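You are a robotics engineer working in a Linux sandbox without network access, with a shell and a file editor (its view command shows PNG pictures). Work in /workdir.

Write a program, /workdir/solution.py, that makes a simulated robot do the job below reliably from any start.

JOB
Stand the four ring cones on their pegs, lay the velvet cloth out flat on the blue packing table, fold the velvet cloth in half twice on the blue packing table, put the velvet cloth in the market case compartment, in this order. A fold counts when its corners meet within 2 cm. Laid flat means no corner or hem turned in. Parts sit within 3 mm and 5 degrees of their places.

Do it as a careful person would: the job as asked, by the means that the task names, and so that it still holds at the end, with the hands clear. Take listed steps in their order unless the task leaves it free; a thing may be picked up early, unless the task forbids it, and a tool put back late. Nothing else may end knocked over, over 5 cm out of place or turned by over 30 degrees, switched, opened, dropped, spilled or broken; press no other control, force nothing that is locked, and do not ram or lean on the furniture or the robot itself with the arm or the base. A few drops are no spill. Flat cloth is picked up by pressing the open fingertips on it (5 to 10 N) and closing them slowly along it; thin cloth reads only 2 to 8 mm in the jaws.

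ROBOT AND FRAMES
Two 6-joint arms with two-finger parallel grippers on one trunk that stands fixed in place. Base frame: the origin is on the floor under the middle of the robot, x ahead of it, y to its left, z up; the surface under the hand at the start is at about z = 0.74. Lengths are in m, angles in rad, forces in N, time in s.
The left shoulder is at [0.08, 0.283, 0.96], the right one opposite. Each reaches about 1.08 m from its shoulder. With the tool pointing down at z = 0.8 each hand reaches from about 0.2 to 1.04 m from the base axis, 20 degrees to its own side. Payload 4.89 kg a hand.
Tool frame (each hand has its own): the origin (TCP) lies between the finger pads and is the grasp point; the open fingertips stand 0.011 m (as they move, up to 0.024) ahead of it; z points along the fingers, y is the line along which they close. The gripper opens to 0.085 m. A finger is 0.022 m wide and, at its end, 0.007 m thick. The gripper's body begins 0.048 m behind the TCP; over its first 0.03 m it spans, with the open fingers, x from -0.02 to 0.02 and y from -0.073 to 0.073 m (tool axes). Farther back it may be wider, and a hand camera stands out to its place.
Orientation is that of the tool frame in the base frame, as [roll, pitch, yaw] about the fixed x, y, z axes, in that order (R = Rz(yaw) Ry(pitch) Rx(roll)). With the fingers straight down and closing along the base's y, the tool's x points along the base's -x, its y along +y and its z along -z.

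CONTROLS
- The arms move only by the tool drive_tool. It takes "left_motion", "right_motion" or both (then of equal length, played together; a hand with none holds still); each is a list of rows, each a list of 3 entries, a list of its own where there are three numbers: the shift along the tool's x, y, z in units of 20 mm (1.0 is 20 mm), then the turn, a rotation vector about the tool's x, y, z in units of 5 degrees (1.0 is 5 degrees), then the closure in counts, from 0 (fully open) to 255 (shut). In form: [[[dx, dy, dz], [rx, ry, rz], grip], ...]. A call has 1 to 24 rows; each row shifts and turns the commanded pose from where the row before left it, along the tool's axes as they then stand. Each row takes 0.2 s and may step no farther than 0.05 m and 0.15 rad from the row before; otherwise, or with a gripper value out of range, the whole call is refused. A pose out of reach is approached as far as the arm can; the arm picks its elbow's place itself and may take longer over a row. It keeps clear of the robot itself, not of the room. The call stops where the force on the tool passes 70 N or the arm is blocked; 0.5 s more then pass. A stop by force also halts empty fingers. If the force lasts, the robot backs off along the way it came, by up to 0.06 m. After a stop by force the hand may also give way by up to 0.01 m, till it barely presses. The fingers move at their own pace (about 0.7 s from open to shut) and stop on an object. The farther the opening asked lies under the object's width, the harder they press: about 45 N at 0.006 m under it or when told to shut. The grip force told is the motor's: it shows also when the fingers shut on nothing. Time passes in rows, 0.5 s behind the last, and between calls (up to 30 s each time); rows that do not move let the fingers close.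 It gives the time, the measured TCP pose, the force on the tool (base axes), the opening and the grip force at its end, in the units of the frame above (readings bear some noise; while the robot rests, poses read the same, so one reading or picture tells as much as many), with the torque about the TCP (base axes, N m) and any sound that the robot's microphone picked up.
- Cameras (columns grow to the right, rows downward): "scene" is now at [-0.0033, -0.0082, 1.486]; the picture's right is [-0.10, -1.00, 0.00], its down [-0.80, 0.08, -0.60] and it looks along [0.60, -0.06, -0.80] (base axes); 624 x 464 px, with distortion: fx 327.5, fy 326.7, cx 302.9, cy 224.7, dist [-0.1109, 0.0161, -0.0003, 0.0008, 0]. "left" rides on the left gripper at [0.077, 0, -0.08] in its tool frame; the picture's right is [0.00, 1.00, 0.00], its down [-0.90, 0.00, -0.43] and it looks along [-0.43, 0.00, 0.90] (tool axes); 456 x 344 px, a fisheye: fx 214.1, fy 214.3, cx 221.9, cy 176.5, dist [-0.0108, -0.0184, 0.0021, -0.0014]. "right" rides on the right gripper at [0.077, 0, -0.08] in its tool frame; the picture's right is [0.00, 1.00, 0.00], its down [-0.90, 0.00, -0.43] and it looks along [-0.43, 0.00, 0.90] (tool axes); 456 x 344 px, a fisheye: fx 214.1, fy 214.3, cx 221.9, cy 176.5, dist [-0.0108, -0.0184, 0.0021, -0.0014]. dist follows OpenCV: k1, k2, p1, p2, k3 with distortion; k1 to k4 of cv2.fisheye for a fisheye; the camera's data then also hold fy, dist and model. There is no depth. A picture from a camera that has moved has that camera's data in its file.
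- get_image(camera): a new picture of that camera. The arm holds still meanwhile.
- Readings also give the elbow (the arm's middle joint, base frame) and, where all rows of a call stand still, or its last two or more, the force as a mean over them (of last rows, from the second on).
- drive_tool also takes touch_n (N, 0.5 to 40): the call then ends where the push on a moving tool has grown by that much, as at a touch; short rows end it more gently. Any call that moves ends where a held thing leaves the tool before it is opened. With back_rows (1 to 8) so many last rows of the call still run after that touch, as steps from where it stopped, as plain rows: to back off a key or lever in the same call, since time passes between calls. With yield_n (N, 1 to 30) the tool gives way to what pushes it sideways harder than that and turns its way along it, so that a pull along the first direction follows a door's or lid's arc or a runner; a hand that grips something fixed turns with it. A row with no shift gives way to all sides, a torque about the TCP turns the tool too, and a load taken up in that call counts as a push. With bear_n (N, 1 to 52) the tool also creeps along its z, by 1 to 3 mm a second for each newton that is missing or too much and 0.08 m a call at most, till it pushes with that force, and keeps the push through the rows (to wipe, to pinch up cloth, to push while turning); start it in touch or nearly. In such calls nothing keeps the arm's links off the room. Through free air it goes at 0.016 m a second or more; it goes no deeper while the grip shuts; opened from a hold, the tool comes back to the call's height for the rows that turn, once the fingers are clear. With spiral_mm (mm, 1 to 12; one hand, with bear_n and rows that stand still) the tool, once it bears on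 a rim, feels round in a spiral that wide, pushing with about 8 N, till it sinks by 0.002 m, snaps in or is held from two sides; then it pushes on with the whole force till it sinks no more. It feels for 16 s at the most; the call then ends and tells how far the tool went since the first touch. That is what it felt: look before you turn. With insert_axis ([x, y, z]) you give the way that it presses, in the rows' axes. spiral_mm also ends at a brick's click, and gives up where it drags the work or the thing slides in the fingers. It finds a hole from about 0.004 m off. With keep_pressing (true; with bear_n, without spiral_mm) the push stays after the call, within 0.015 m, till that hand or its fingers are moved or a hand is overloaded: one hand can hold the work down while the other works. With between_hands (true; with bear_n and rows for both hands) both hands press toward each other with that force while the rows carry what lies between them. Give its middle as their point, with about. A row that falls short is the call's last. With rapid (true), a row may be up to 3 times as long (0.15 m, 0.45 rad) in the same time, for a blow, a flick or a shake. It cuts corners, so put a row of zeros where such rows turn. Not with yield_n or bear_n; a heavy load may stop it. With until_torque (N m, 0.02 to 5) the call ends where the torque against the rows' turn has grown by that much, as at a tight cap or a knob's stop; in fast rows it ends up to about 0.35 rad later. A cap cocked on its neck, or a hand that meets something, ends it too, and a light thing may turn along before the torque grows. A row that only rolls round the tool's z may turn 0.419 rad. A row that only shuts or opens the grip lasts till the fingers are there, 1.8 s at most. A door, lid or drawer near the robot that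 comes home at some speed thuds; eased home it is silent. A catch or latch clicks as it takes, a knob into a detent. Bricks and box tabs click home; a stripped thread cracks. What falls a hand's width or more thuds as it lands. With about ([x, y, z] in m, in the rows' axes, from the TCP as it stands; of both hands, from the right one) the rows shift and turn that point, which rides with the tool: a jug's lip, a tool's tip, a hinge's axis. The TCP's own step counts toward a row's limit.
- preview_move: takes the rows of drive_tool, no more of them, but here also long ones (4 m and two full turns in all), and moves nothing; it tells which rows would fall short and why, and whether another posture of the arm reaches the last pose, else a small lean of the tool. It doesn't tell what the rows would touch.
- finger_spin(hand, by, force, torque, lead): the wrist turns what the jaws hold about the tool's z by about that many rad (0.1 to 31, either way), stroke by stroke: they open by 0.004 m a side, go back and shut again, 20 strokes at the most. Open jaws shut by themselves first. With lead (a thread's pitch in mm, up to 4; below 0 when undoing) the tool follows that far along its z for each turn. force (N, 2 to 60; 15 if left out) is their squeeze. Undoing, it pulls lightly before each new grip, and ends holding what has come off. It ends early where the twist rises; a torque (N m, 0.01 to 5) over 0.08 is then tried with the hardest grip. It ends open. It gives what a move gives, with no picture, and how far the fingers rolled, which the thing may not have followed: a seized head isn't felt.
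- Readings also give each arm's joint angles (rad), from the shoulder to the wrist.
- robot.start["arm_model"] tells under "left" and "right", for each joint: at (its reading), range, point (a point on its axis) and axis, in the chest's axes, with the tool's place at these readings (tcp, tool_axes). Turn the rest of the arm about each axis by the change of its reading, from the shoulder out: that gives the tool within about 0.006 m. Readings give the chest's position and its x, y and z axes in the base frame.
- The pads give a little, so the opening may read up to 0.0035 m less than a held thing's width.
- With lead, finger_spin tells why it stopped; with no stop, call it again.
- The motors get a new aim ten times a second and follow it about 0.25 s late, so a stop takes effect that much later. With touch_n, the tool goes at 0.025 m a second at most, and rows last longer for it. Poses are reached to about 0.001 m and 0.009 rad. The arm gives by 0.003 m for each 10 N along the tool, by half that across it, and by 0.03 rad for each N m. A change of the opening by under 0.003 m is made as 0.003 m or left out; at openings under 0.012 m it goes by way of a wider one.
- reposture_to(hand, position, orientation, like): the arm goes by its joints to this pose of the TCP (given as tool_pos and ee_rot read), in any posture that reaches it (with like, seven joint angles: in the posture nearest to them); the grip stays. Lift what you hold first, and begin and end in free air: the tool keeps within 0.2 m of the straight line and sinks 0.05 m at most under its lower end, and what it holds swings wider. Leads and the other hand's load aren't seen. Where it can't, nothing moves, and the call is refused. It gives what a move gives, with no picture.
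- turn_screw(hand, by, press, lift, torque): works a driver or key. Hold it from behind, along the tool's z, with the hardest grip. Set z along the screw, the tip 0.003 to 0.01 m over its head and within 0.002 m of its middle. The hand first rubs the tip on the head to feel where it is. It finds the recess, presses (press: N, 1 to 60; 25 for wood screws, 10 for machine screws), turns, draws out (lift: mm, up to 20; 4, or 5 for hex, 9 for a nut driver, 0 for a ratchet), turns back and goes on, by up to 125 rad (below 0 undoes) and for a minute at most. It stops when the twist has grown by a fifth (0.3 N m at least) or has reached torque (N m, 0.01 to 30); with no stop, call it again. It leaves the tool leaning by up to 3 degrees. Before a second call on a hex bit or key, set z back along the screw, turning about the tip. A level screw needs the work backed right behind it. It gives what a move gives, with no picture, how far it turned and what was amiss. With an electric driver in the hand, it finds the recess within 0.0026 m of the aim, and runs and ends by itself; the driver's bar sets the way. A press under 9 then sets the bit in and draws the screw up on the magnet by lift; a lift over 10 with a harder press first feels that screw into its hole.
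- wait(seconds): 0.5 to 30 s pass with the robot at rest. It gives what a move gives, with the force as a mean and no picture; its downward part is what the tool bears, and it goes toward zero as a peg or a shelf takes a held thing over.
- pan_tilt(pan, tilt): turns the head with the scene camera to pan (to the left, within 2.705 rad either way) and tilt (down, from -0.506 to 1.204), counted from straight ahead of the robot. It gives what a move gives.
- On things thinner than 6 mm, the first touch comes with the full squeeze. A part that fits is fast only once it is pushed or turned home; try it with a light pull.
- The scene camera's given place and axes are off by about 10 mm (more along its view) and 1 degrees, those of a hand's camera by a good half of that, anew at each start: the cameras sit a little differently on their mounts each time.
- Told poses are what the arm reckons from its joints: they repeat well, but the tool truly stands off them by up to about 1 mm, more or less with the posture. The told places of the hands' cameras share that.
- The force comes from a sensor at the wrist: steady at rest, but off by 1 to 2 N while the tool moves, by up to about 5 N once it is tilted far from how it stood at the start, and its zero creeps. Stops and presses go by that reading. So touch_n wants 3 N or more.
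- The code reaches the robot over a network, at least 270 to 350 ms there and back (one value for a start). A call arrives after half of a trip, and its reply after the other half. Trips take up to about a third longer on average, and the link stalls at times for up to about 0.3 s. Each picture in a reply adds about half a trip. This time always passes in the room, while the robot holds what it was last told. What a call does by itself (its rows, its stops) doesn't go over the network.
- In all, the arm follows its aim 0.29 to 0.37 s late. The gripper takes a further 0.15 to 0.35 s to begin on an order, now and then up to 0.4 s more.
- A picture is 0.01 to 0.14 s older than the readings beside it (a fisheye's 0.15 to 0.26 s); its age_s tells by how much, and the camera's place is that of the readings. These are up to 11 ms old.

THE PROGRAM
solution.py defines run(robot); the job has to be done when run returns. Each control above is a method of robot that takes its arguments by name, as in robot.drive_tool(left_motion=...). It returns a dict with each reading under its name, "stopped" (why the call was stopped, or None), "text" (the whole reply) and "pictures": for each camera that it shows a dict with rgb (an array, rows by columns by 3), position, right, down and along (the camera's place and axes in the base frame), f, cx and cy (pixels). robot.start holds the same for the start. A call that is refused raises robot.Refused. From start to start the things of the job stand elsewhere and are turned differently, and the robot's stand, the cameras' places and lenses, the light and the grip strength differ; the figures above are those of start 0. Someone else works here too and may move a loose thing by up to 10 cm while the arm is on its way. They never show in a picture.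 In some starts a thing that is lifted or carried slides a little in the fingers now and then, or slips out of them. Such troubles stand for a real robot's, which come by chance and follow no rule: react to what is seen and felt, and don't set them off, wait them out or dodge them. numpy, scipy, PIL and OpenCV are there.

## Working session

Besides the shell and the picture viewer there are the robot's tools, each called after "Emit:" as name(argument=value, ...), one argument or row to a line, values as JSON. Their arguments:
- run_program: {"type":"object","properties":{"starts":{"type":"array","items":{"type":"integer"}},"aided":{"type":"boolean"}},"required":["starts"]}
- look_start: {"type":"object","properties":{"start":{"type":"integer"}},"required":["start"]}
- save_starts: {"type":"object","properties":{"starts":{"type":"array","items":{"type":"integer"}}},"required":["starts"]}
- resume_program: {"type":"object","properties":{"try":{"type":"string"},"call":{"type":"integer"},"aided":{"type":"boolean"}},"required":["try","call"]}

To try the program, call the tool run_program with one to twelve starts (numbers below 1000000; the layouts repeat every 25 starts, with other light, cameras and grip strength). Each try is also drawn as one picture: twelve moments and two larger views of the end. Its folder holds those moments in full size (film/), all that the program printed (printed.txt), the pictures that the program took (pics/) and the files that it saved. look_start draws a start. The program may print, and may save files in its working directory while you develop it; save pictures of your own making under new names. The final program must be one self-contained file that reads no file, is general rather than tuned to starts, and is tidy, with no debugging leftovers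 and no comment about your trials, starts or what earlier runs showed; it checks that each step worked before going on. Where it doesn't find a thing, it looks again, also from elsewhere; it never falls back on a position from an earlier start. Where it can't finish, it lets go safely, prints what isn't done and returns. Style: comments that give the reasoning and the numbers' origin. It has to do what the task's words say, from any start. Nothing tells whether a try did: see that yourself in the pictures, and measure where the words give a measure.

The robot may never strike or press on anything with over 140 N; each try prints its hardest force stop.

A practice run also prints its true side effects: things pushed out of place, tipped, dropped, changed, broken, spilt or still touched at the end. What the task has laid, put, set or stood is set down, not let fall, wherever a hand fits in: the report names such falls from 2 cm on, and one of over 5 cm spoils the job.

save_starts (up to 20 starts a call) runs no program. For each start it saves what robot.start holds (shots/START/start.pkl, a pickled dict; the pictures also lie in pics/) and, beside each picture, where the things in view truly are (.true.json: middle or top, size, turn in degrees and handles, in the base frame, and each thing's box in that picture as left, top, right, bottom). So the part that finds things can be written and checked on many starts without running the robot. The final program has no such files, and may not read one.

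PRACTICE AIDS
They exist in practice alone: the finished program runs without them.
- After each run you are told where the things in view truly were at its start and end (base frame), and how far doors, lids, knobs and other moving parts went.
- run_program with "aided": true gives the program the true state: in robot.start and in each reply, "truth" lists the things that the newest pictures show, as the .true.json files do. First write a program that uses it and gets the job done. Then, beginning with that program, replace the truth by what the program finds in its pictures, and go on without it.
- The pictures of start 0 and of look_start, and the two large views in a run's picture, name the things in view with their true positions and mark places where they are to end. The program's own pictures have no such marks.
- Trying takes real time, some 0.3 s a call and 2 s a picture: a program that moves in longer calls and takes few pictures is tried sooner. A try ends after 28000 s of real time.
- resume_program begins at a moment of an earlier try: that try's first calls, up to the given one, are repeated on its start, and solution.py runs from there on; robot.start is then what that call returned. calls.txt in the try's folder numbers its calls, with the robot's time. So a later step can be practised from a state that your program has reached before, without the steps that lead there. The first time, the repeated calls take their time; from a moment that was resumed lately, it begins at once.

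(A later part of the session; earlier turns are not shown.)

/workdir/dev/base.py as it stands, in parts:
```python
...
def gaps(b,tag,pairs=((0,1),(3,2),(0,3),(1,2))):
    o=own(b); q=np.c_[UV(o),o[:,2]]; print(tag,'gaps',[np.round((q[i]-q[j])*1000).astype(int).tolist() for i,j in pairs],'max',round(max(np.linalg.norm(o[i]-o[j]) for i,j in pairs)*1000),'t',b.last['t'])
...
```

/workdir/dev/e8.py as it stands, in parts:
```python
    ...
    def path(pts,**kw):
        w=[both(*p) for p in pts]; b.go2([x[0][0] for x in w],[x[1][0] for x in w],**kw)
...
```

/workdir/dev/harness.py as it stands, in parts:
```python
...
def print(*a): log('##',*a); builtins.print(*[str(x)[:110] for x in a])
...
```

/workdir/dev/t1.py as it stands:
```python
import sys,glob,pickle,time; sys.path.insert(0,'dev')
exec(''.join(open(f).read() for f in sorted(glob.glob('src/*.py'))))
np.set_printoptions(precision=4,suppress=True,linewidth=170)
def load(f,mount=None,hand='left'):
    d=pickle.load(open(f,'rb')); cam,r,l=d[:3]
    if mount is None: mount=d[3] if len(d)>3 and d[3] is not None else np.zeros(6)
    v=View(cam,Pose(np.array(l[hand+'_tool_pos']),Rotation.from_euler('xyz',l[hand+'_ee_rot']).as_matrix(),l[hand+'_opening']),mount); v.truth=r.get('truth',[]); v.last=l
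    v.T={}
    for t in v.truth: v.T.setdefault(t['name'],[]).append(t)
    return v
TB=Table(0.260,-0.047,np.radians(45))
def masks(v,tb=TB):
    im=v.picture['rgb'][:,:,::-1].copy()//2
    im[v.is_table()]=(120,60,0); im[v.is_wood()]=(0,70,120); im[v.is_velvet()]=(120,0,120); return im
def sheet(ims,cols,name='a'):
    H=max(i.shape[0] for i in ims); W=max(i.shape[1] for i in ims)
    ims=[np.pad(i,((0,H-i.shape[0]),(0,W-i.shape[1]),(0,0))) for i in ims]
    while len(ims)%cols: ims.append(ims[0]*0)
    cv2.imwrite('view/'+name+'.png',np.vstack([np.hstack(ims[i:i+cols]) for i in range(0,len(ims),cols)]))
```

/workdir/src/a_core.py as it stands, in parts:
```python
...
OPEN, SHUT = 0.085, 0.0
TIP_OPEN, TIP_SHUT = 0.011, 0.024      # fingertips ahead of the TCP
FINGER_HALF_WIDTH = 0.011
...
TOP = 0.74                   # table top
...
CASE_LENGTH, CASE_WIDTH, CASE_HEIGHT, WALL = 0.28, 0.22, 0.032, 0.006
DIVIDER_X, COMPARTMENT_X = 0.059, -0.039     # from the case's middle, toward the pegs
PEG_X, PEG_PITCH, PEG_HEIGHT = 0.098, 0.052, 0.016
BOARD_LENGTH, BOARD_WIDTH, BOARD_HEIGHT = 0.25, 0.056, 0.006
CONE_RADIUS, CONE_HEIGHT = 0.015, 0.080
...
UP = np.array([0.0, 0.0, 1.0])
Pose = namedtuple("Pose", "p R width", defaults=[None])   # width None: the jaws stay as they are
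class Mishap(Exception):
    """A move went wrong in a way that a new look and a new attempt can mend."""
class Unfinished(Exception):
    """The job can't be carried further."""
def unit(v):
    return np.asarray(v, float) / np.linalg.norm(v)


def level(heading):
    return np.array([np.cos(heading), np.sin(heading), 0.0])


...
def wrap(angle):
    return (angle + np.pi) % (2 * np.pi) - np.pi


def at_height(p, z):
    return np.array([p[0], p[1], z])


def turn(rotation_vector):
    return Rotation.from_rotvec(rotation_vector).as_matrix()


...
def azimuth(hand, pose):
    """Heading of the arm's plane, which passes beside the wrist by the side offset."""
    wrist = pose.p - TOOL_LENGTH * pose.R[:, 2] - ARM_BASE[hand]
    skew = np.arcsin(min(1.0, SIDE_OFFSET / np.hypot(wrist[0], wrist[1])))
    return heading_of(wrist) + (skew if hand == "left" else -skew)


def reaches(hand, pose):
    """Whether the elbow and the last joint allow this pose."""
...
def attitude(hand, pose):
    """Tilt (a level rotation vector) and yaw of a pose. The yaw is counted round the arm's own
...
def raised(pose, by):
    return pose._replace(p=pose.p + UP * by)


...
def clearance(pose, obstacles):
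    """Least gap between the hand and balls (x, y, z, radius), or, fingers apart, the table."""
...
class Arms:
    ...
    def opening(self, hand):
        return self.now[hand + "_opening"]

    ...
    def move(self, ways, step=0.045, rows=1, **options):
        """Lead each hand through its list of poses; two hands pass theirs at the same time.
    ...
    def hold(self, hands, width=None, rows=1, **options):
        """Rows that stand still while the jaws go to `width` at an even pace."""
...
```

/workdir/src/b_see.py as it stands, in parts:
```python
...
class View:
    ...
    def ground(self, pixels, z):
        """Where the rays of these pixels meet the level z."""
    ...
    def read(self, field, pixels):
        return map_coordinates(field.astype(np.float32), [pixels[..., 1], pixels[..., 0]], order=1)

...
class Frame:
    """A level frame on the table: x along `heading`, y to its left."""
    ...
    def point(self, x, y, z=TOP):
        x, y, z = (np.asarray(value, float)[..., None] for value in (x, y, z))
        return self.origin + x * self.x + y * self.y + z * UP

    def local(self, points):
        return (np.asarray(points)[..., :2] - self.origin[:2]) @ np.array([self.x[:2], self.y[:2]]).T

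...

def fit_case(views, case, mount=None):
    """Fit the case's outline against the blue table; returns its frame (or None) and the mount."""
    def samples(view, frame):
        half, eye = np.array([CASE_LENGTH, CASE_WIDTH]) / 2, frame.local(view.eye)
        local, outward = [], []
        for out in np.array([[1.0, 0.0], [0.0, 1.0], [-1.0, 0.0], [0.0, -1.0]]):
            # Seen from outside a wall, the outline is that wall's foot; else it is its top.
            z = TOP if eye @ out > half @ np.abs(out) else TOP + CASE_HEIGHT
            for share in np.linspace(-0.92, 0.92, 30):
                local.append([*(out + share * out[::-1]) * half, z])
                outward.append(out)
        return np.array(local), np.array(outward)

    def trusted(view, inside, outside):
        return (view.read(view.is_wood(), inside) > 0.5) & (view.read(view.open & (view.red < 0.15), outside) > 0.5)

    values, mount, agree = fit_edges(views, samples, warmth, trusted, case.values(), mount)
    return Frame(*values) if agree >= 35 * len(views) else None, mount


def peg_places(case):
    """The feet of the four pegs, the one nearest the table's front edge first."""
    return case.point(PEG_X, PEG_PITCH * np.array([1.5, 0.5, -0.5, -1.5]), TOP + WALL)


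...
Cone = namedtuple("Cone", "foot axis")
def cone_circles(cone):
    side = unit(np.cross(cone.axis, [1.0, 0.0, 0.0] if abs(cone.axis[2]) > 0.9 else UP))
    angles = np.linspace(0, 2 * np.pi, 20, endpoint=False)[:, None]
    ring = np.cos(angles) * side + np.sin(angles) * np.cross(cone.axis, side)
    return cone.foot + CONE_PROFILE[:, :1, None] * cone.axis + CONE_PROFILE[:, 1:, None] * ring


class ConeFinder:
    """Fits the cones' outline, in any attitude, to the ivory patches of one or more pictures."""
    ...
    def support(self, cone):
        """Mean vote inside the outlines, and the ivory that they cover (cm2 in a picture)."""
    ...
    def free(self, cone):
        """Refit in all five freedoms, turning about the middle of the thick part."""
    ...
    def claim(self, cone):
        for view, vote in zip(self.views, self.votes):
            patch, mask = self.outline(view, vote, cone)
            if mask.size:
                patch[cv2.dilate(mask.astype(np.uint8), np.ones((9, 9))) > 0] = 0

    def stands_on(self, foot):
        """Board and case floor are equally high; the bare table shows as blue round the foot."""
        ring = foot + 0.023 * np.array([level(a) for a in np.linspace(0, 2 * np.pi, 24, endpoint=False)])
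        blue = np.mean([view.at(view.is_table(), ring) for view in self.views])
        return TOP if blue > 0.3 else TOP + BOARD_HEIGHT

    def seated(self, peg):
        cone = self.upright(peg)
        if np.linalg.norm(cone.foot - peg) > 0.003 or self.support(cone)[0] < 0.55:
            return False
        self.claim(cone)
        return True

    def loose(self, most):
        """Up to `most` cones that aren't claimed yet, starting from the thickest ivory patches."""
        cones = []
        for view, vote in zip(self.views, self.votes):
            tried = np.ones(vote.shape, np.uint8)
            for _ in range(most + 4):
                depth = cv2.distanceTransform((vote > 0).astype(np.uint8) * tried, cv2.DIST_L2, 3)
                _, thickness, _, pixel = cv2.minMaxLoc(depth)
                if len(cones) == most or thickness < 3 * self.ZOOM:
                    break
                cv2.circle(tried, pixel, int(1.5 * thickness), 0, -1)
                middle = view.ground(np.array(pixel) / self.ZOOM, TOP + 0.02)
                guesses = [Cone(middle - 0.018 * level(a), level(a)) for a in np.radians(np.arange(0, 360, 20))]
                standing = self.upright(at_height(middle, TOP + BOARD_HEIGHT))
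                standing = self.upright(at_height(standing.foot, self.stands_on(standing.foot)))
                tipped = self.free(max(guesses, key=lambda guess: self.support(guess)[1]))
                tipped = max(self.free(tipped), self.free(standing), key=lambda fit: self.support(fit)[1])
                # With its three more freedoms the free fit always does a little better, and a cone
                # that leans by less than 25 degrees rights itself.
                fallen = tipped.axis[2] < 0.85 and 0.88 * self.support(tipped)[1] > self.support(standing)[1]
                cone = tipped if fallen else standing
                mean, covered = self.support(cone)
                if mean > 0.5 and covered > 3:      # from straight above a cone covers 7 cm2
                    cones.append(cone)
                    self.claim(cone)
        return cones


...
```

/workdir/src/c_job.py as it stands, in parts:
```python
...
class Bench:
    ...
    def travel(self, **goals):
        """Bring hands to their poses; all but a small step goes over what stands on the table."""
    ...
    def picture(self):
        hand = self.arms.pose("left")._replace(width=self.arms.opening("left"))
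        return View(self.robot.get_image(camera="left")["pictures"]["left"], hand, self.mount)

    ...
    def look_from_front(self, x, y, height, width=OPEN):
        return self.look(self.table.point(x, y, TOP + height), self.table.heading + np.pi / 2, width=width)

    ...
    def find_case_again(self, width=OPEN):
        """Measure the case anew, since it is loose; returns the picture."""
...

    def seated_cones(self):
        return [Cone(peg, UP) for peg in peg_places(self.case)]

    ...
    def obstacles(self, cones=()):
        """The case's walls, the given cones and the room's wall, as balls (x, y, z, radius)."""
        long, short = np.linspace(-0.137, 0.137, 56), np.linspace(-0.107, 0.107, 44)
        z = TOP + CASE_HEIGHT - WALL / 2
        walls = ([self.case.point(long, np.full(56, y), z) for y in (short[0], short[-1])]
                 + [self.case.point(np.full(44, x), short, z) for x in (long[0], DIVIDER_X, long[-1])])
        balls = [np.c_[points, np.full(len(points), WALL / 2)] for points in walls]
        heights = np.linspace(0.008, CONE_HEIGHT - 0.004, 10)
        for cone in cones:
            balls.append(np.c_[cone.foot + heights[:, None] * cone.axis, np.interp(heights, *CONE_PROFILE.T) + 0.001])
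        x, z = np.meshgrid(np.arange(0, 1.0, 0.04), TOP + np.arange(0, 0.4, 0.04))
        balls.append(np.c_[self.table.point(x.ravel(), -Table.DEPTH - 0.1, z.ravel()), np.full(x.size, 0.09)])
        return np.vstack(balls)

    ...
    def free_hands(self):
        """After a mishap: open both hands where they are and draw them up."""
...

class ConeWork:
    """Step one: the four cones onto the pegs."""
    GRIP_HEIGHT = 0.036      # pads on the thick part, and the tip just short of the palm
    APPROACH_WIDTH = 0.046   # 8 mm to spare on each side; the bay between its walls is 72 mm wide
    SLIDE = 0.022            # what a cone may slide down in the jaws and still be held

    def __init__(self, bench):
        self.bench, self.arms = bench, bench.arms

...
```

```bash
cd /workdir && grep -h '## spread' runs/030_*/log.txt | cut -c1-70 | head -12; grep -h "touch_n': 6} (.*) (" runs/030_*/log.txt | grep -c stopped; python3 - <<'E'
s=open('src/c_job.py').read()
i=s.index('class ConeWork:')
head=s[:i]
head=head.replace('''        """The case's walls, the given cones and the room's wall, as balls (x, y, z, radius)."""''','''        """The case's walls and pegs, the given cones and the room's wall, as balls (x, y, z, radius)."""''')
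head=head.replace('''        heights = np.linspace(0.008, CONE_HEIGHT - 0.004, 10)
''','''        balls.append(np.c_[peg_places(self.case) + (PEG_HEIGHT - 0.005) * UP, np.full(4, 0.005)])
        heights = np.linspace(0.008, CONE_HEIGHT - 0.004, 10)
''')
head=head.replace('''    def seated_cones(self):''','''    def case_is_in_place(self):
        """Whether a picture from where the hand is shows the case's walls where they were."""
        case = fit_case([self.picture()], self.case, agreeing=15)[0]
        return case is not None and np.linalg.norm(peg_places(case) - peg_places(self.case), axis=1).max() < 0.005

    def in_case(self, point):
        return bool(np.all(np.abs(self.case.local(point)) < np.array([CASE_LENGTH, CASE_WIDTH]) / 2))

    def seated_cones(self):''')
open('src/c_job.py','w').write(head.rstrip()+'\n')
b=open('src/b_see.py').read()
b=b.replace("def fit_case(views, case, mount=None):","def fit_case(views, case, mount=None, agreeing=35):").replace("agree >= 35 * len(views)","agree >= agreeing * len(views)")
b=b.replace("np.linalg.norm(cone.foot - peg) > 0.003","np.linalg.norm(cone.foot - peg) > 0.0045")
old=b[b.index("                middle = view.ground(np.array(pixel)"):b.index("                mean, covered = self.support(cone)")]
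b=b.replace(old,"""                # A cone that leans by less than 30 degrees rights itself unless something holds it.
                cone = self.fit(view.ground(np.array(pixel) / self.ZOOM, TOP + 0.02), np.radians(30))
""")
b=b.replace('''    def loose(self, most):''','''    def fit(self, middle, least_tilt, *guesses):
        """The cone whose thick part is near `middle`: upright, unless a tilted one fits clearly better."""
        lying = [Cone(middle - 0.018 * level(a), level(a)) for a in np.radians(np.arange(0, 360, 20))]
        standing = self.upright(at_height(middle, TOP + BOARD_HEIGHT))
        standing = self.upright(at_height(standing.foot, self.stands_on(standing.foot)))
        guesses += (standing, self.free(max(lying, key=lambda guess: self.support(guess)[1])))
        tipped = max(map(self.free, guesses), key=lambda fit: self.support(fit)[1])
        # With its three more freedoms the free fit always does a little better.
        better = self.support(tipped)[1] > (1 + least_tilt / 4) * self.support(standing)[1]
        return tipped if better and tipped.axis[2] < np.cos(least_tilt) else standing

    def loose(self, most):''')
open('src/b_see.py','w').write(b)
E
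cat > src/cc_cones.py <<'E'


# `pose` is where the open hand goes; `held` is the same with the cone midway between the jaws.
Grip = namedtuple("Grip", "pose held across")


def worth(room):
    """More than 12 mm of room is of no use; less than the pictures' 3 mm of error is a risk."""
    return 0.3 * min(room, 0.012) + 3 * min(room - 0.003, 0.0)


def drawn_back(pose, by):
    return pose._replace(p=pose.p - by * pose.R[:, 2])


class ConeWork:
    """Step one: the four cones onto the pegs."""
    # Where on a cone the pads may begin, and its width there; then the gaps between the open jaws
    # and the cone. The last number of each is its cost, in the units of worth().
    ZONES = ((0.012, 0.030, 0.0), (0.0355, 0.024, 0.004), (0.050, 0.0166, 0.006))
    GAPS = ((0.008, 0.008, 0.0), (0.004, 0.004, 0.002), (0.001, 0.008, 0.005), (0.008, 0.001, 0.005))
    APPROACH = 0.08          # from this far back the fingertips are above all cones
    SLIDE = 0.022            # a cone may slide 20 mm down in the jaws before their opening tells

    def __init__(self, bench):
        self.bench, self.arms = bench, bench.arms
        self.failed = []     # the poses of grips that came to nothing

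    def run(self):
        for attempt in range(24):
            try:
                filled, empty, loose = self.survey()
                if not empty:
                    return
                # Clear the case first; then the cone at the bay's end leaves the others out of its way.
                cone = max(loose, key=lambda cone: (self.bench.in_case(cone.foot), cone.foot @ self.bench.case.x))
                others = filled + [other for other in loose if other is not cone]
                if cone.axis[2] < 1 or any(np.linalg.norm(pose.p - cone.foot) < 0.08 for pose in self.failed):
                    cone = self.look_closely(cone, others, attempt)
                if cone.axis[2] < 1:
                    self.stand_up(cone, others)
                else:
                    self.put_on_peg(cone, empty[0], others)
            except Mishap as mishap:
                print("cones, trying again:", mishap)
                self.bench.free_hands()
        raise Unfinished("not all cones are on their pegs")

    def survey(self):
        """The cones that sit on pegs, the empty pegs, and the cones found elsewhere."""
        bench = self.bench
        views = [bench.find_case_again()]
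        x = bench.table.local(bench.case.origin)[0]
        finder = ConeFinder(views, bench.table)
        pegs = peg_places(bench.case)
        seated = [finder.seated(peg) for peg in pegs]
        filled = [Cone(peg, UP) for peg, taken in zip(pegs, seated) if taken]
        empty = [peg for peg, taken in zip(pegs, seated) if not taken]
        if not empty:
            return filled, empty, []
        for places in ([(x, -0.3)], [(x - 0.25, -0.1), (x - 0.25, -0.3)], [(x + 0.3, -0.05), (x + 0.25, -0.25)],
                       [(x + 0.1, -0.1), (x - 0.1, -0.1)]):
            views += [bench.look_from_front(*place, 0.3) for place in places]
            finder = ConeFinder(views[-2:], bench.table)
            for cone in filled:
                finder.claim(cone)
            loose = finder.loose(len(empty))
            if loose:
                return filled, empty, loose
        raise Mishap("a cone wasn't found")

    def look_closely(self, cone, others, attempt):
        """A cone's attitude from two near views, other ones each time; one alone can't tell its height."""
        middle = cone.foot + 0.02 * cone.axis
        x, y = self.bench.table.local(middle)
        dx, dy, _ = 0.05 * level(0.6 * np.sin(2 * attempt))
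        finder = ConeFinder([self.bench.look_from_front(x + side * dx, y + side * dy + 0.02, 0.22) for side in (1, -1)],
                            self.bench.table)
        for other in others:
            finder.claim(other)
        near = finder.fit(middle, np.radians(10), cone)
        if finder.support(near)[0] < 0.45:
            raise Mishap("a cone is no longer where it was")
        return near

    def attitudes(self, cone):
        """The hand's attitudes that close across the cone and lean by 42 degrees at most, with their
        costs. A fallen cone can be stood up at once if the hand comes from its tip's side, within 60
        degrees, with the camera on that side too."""
        upright = cone.axis[2] == 1
        side = unit(cone_circles(cone)[0, 0] - cone.foot)
        for roll, swing in itertools.product(range(0, 360, 10), range(-40, 41, 4) if upright else range(-174, 180, 12)):
            y = turn(cone.axis * np.radians(roll)) @ side
            z = turn(y * np.radians(swing)) @ -cone.axis
            R = np.column_stack([np.cross(y, z), y, z])
            lean = np.arccos(min(1.0, -z[2]))
            cost = 0.001 * (1 + R[:, 0] @ self.bench.case.y) + (0.03 if upright else 0.003) * lean
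            if lean < np.radians(42):
                yield cost + 0.007 * (not self.can_raise(cone, R)), R

    @staticmethod
    def can_raise(cone, R):
        return -R[:, 2] @ cone.axis > (0.49 if R[:, 0] @ cone.axis > 0 else 0.75)

    def best_grip(self, cone, others):
        obstacles = self.bench.obstacles(others)
        floor = max(TOP, cone_circles(cone)[..., 2].min())
        options = [(cost + zone[2] + gaps[2], R, zone, gaps) for cost, R in self.attitudes(cone)
                   for zone in self.ZONES for gaps in self.GAPS]
        best, best_score = None, -np.inf
        for cost, R, (begin, across, _), (one, other, _) in sorted(options, key=lambda option: option[0]):
            if worth(1.0) - cost < best_score:
                break
            # The fingertips pass the cone's axis by 12 mm, as far as the floor lets them.
            along = begin + 0.012 * abs(R[:, 2] @ cone.axis) + FINGER_HALF_WIDTH * abs(R[:, 0] @ cone.axis)
            tips, width = cone.foot + along * cone.axis + 0.012 * R[:, 2], across + one + other
            lowest = tips[2] - FINGER_HALF_WIDTH * abs(R[2, 0]) - (width / 2 + 0.007) * abs(R[2, 1])
            short = max(0.0, floor + 0.002 - lowest) / -R[2, 2]
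            held = drawn_back(Pose(tips, R, width), TIP_SHUT + short)
            pose = held._replace(p=held.p + (one - other) / 2 * R[:, 1])
            if short > 0.009 or not reaches("left", raised(pose, 0.11)) or not reaches("left", pose):
                continue
            alike = sum(np.linalg.norm(pose.p - old.p) < 0.012 and abs(R[:, 1] @ old.R[:, 1]) > 0.9 for old in self.failed)
            room = min(clearance(drawn_back(pose, back), obstacles) for back in (0.0, 0.02, 0.045))
            score = worth(room) - cost - 0.5 * short - 0.012 * alike
            if score > best_score:
                best, best_score = Grip(pose, held, across), score
        if best is None:
            raise Unfinished("a cone is out of reach")
        return best

    def best_place(self, cone, grip, middles, rise, others):
        """The hand's pose that brings the middle of the cone's thick part to one of `middles`, with
        its axis at the angle `rise` above the level."""
        obstacles = self.bench.obstacles(others)
        across = grip.held.R[:, 1]
        held = np.column_stack([cone.axis, across, np.cross(cone.axis, across)])
        options = []
        for middle, heading, side in itertools.product(middles, np.radians(np.arange(0, 360, 10)), (1, -1)):
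            axis, y = np.cos(rise) * level(heading) + np.sin(rise) * UP, side * level(heading + np.pi / 2)
            Q = np.column_stack([axis, y, np.cross(axis, y)]) @ held.T
            pose = Pose(middle + Q @ (grip.held.p - cone.foot - 0.02 * cone.axis), Q @ grip.held.R, grip.across + 0.012)
            if pose.R[2, 2] < -0.4 and all(reaches("left", raised(pose, up)) for up in (0.0, 0.12)):
                turned = np.linalg.norm(attitude("left", pose) - attitude("left", grip.held))
                # Leaning across the arm's plane keeps the wrist's joints off the table.
                options.append((worth(clearance(pose, obstacles)) - 0.01 * pose.R[2, 2] - 0.0003 * turned
                                - 0.003 * abs(pose.R[:, 2] @ level(azimuth("left", pose)))
                                - 0.002 * axis @ self.bench.case.x, pose))
        if not options:
            self.failed.append(grip.pose)
            raise Mishap("the cone can't be set down from this grip")
        return max(options, key=lambda option: option[0])[1]

    def take(self, grip):
        """Come down on a cone by feel, close, and make sure that it is in the jaws."""
        arms = self.arms
        arms.move({"left": [drawn_back(grip.pose, self.APPROACH - 0.01)]})
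        touched = arms.move({"left": [grip.pose]}, step=0.01, touch_n=6)
        if np.linalg.norm(arms.pose("left").p - grip.pose.p) < 0.006:
            arms.move({"left": [drawn_back(arms.pose("left"), 0.002 if touched else 0.0)._replace(width=grip.across)]})
            arms.hold(["left"], SHUT)
            if abs(arms.opening("left") - grip.across) < (0.004 if grip.across > 0.025 else 0.008):
                return
            arms.hold(["left"], grip.pose.width)
        self.failed.append(grip.pose)
        arms.move({"left": [drawn_back(grip.pose, self.APPROACH)]}, step=0.02)
        raise Mishap("the jaws didn't get round a cone")

    def put_down(self, place):
        """Lower by feel from above `place`, and let go slowly."""
        self.arms.move({"left": [raised(place, -0.008)._replace(width=None)]}, step=0.005, touch_n=3)
        self.arms.hold(["left"], place.width, rows=4)
        self.arms.move({"left": [drawn_back(self.arms.pose("left"), self.APPROACH)]}, step=0.02)

    @staticmethod
    def crowded(route, others, near):
        points = np.vstack([np.linspace(a, b, 30) for a, b in zip(route, route[1:])])
        return any(np.linalg.norm((points - other.foot)[:, :2], axis=1).min() < near for other in others)

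    def put_on_peg(self, cone, peg, others):
        bench, arms = self.bench, self.arms
        grip = self.best_grip(cone, others)
        seat = self.best_place(cone, grip, [peg + 0.02 * UP], np.pi / 2, others)
        bench.travel(left=drawn_back(grip.pose, self.APPROACH))
        finder = ConeFinder([bench.picture()], bench.table)
        near = finder.upright(cone.foot)
        if np.linalg.norm(near.foot - cone.foot) > 0.01 or finder.support(near)[0] < 0.5:
            self.failed.append(grip.pose)
            raise Mishap("a cone is no longer where it was")
        grip = Grip(*(pose._replace(p=pose.p + near.foot - cone.foot) for pose in grip[:2]), grip.across)
        self.take(grip)

        # Low over the case's walls, so that a cone that slips has only a short fall, and into the
        # bay from the compartment, clear of the cones that are there.
        before = seat._replace(p=seat.p - 0.065 * bench.case.x)
        over = BOARD_HEIGHT + CONE_HEIGHT if self.crowded([grip.pose.p, before.p, seat.p], others, 0.046) else CASE_HEIGHT

        def carry(*poses):
            slid = 0.014 * (arms.opening("left") < grip.across - 0.004)
            z = TOP + over + self.SLIDE + slid + grip.held.p[2] - cone.foot[2]
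            arms.move({"left": [Pose(at_height(pose.p, z), pose.R) for pose in poses]}, step=0.03)
            return slid

        carry(grip.pose)
        carry(grip.pose, before)
        if bench.case_is_in_place():
            slid = carry(before, seat)
            if self.seat(seat, PEG_HEIGHT + self.SLIDE + slid):
                arms.hold(["left"], seat.width)
                arms.move({"left": [drawn_back(arms.pose("left"), self.APPROACH)]}, step=0.03)
                return
            carry(seat)
        carry(before, grip.pose)
        self.put_down(grip.pose)
        raise Mishap("a cone didn't find its peg")

    def seat(self, seat, above):
        """Lower by feel, push gently so that the peg's point guides the cone, and only then feel
        round. A cone can only have slid down in the jaws, so at full depth it is on its peg."""
        arms = self.arms
        upward = seat.R.T @ UP

        def is_down():
            return arms.pose("left").p[2] < seat.p[2] + 0.006

        # The jaws centre the cone along their own line; across it the pictures' error remains.
        for aside in (0.0, 0.003, -0.003):
            goal = Pose(seat.p + aside * unit(at_height(seat.R[:, 0], 0)), seat.R)
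            arms.move({"left": [Pose(at_height(p, seat.p[2] + above), seat.R) for p in (arms.pose("left").p, goal.p)]})
            arms.move({"left": [raised(goal, -0.003)]}, step=0.005, touch_n=4)
            if not is_down():
                arms.hold(["left"], rows=12, bear_n=6, insert_axis=(-upward).tolist())
            if is_down():
                return True
            felt = arms.hold(["left"], rows=3, bear_n=8, spiral_mm=4, insert_axis=(-upward).tolist())
            if is_down() or "sank" in (felt or ""):
                return True
        return False

    def stand_up(self, cone, others):
        """Bring a fallen cone into the empty compartment, whose walls keep it from rolling away.
        Stand it up there if the grip allows; else lay it down, to be taken anew."""
        bench, arms = self.bench, self.arms
        grip = self.best_grip(cone, others)
        # The last 8 degrees are left to the cone, which rights itself from 30.
        rise, height = (np.radians(82), 0.022) if self.can_raise(cone, grip.pose.R) else (0.0, CONE_RADIUS)
        spots = [bench.case.point(COMPARTMENT_X + x, y, TOP + WALL + height) for x in (-0.02, 0.02) for y in (0, -0.04, 0.04)]
        spots = [spot for spot in spots if not self.crowded([spot, spot], others, 0.06)] or spots
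        place = self.best_place(cone, grip, spots, rise, others)
        bench.travel(left=drawn_back(grip.pose, self.APPROACH))
        self.take(grip)
        over = BOARD_HEIGHT + CONE_HEIGHT if self.crowded([grip.pose.p, place.p], others, 0.09) else CASE_HEIGHT
        z = TOP + over + 0.07           # the cone's far end swings this far below the hand at most
        arms.move({"left": [Pose(at_height(pose.p, z), pose.R) for pose in (grip.pose, place)]
                   + [raised(place, self.SLIDE)._replace(width=None)]}, step=0.03)
        self.put_down(place)
E
ls src; cat > dev/t3.py <<'E'
import sys; sys.path.insert(0,'dev')
from t1 import *
import re
class B(Bench):
    def __init__(s,case): s.case=case; s.table=TB; s.arms=None
def show(tag,w,cone,others):
    t=time.time(); g=w.best_grip(cone,others); ob=w.bench.obstacles(others)
    room=min(clearance(drawn_back(g.pose,b),ob) for b in (0,0.02,0.045))
    s='%s across %.0f w %.0f room %.1f lean %.0f raise %d t%.1f'%(tag,g.across*1e3,g.pose.width*1e3,room*1e3,np.degrees(np.arccos(-g.pose.R[2,2])),w.can_raise(cone,g.pose.R),time.time()-t)
    C=w.bench.case
    if cone.axis[2]==1: p=w.best_place(cone,g,[peg_places(C)[3 if len(others)>2 and w.bench.in_case(others[0].foot) else 0]+0.02*UP],np.pi/2,others)
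    else:
        rise,h=(np.radians(82),0.022) if w.can_raise(cone,g.pose.R) else (0,0.015)
        p=w.best_place(cone,g,[C.point(COMPARTMENT_X+x,y,TOP+WALL+h) for x in (-.02,.02) for y in (0,-.04,.04)],rise,others)
    print(s,'| place room %.1f lean %.0f yaw %.0f'%(clearance(p,ob)*1e3,np.degrees(np.arccos(-p.R[2,2])),np.degrees(wrap(attitude('left',p)[2]-C.heading))),np.round(np.r_[C.local(p.p),p.p[2]-TOP]*1e3))
C=Frame(0.62,0.15,0.8); w=ConeWork(B(C)); seated=[Cone(p,UP) for p in peg_places(C)]
def lying(x,y,deg,el=0,z=0.021): a=np.cos(np.radians(el))*level(C.heading+np.radians(deg))+np.sin(np.radians(el))*UP; return Cone(C.point(x,y,TOP+z)-0.04*a,a)
show('by divider',w,Cone(C.point(0.041,0.07,TOP+WALL),UP),seated[:3])
show('corner',w,Cone(C.point(0.041,0.089,TOP+WALL),UP),seated[:3])
show('in bay',w,Cone(C.point(0.077,0.076,TOP+WALL),UP),[])
show('bay2',w,Cone(C.point(0.119,-0.055,TOP+WALL),UP),seated[:3])
show('lying div',w,lying(0.031,-0.023,90),seated[:3])
show('touch div',w,lying(0.041,-0.023,90),seated[:3])
show('touch front',w,lying(-0.04,0.089,0),seated[:3])
show('touch rear',w,lying(-0.04,-0.089,180),seated[:3])
show('bay lean',w,lying(0.12,-0.082,-80,18,0.032),seated[:2])
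show('bay lean2',w,lying(0.078,0.01,115,14,0.030),seated[:2])
for d in (0,90,180,270): show('open %d'%d,w,lying(-0.04,0,d),seated[:3])
show('table',w,lying(0.0,-0.2,30,0,0.015),seated[:3])
for k in (0,1,5,13,22):
    import json
    T=json.load(open('shots/%d/pics/000_scene.true.json'%k)); T=T if isinstance(T,list) else T.get('things',T)
    c=[t for t in T if t['name']=='market case'][0]; C=Frame(*c['centre'][:2],np.radians(c['yaw']+180)); w=ConeWork(B(C))
    cs=sorted([Cone(at_height(t['centre'],TOP+0.006),UP) for t in T if t['name']=='ring cone'],key=lambda c:-c.foot@C.x)
    for i in (0,2): 
        if i<len(cs): show('start%d/%d'%(k,i),w,cs[i],cs[i+1:])
E
python3 dev/t3.py
```

```text
## spread 0.22284086250057458 [-2.9 -2.7  0.2] pic 24
## spread 0.22818336924499996 [-1.8 -2.  -0.7] pic 23
## spread 0.22005531122879082 [-2.  -2.3 -0.5] pic 24
## spread 0.2223180154643343 [-2.7 -2.   0.1] pic 24
## spread 0.22486867278480568 [-2.3 -2.9 -0.4] pic 24
## spread 0.2216094763316767 [-2.9 -2.7 -0.6] pic 24
## spread 0.2185727567653389 [-1.3 -1.6 -0.1] pic 24
## spread 0.22034609141076225 [-3.1 -2.8  0.4] pic 23
## spread 0.21802635161833078 [-1.6 -2.3 -0.2] pic 27
## spread 0.21849672766428338 [-2.4 -2.6  0.2] pic 24
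10
a_core.py
b_see.py
c_job.py
cc_cones.py
d_cloth.py
z_run.py
by divider across 24 w 40 room 10.9 lean 0 raise 1 t0.1 | place room 12.2 lean 0 yaw 64 [ 98. -78.  66.]
corner across 24 w 40 room 10.0 lean 0 raise 1 t0.1 | place room 13.3 lean 0 yaw 104 [ 98. -78.  66.]
in bay across 24 w 40 room 10.9 lean 0 raise 1 t0.1 | place room 14.0 lean 0 yaw 94 [98. 78. 66.]
bay2 across 24 w 40 room 9.4 lean 0 raise 1 t0.2 | place room 12.2 lean 0 yaw -116 [ 98. -78.  66.]
lying div across 17 w 25 room 3.7 lean 37 raise 1 t0.3 | place room 46.1 lean 46 yaw 44 [-53.   6.  87.]
touch div across 30 w 46 room 2.0 lean 36 raise 0 t0.3 | place room 15.8 lean 36 yaw -126 [-18.  41.  34.]
touch front across 30 w 46 room 3.7 lean 10 raise 0 t0.1 | place room 50.7 lean 0 yaw -6 [-62.   0.  37.]
touch rear across 30 w 46 room 2.0 lean 36 raise 1 t0.1 | place room 17.7 lean 46 yaw 44 [-52.   7.  47.]
bay lean across 30 w 46 room 3.6 lean 32 raise 1 t0.1 | place room 17.7 lean 46 yaw 44 [-50.   9.  50.]
bay lean2 across 30 w 46 room -3.0 lean 24 raise 0 t0.5 | place room 53.1 lean 0 yaw -6 [-62.   0.  39.]
open 0 across 30 w 46 room 47.1 lean 0 raise 0 t0.0 | place room 46.6 lean 0 yaw -6 [-62.   0.  33.]
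open 90 across 30 w 46 room 9.5 lean 36 raise 1 t0.0 | place room 17.7 lean 46 yaw 44 [-52.   7.  47.]
open 180 across 30 w 46 room 15.4 lean 36 raise 1 t0.0 | place room 17.7 lean 46 yaw 44 [-52.   7.  47.]
open 270 across 30 w 46 room 9.5 lean 36 raise 1 t0.0 | place room 17.7 lean 46 yaw 44 [-52.   7.  47.]
table across 30 w 46 room 7.2 lean 36 raise 1 t0.0 | place room 28.2 lean 46 yaw -166 [-29.  37.  47.]
start0/0 across 30 w 46 room 17.3 lean 0 raise 1 t0.0 | place room 4.2 lean 0 yaw -96 [98. 78. 42.]
start0/2 across 30 w 46 room 16.3 lean 0 raise 1 t0.0 | place room 4.2 lean 0 yaw -96 [98. 78. 42.]
start1/0 across 30 w 46 room 19.4 lean 0 raise 1 t0.0 | place room 4.8 lean 0 yaw 89 [98. 78. 42.]
start1/2 across 30 w 46 room 18.6 lean 0 raise 1 t0.0 | place room 4.8 lean 0 yaw 89 [98. 78. 42.]
start5/0 across 30 w 46 room 15.7 lean 4 raise 1 t0.0 | place room 4.2 lean 4 yaw 85 [98. 79. 43.]
start5/2 across 30 w 46 room 12.5 lean 0 raise 1 t0.0 | place room 4.2 lean 0 yaw 85 [98. 78. 42.]
start13/0 across 30 w 46 room 25.2 lean 0 raise 1 t0.0 | place room 4.8 lean 0 yaw -91 [98. 78. 42.]
start13/2 across 30 w 46 room 24.2 lean 0 raise 1 t0.0 | place room 4.8 lean 0 yaw -91 [98. 78. 42.]
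start22/0 across 30 w 46 room 15.3 lean 0 raise 1 t0.0 | place room 4.5 lean 0 yaw 93 [98. 78. 42.]
start22/2 across 30 w 46 room 15.3 lean 0 raise 1 t0.0 | place room 4.5 lean 0 yaw 93 [98. 78. 42.]<string>:1016: RuntimeWarning: invalid value encountered in arccos
```

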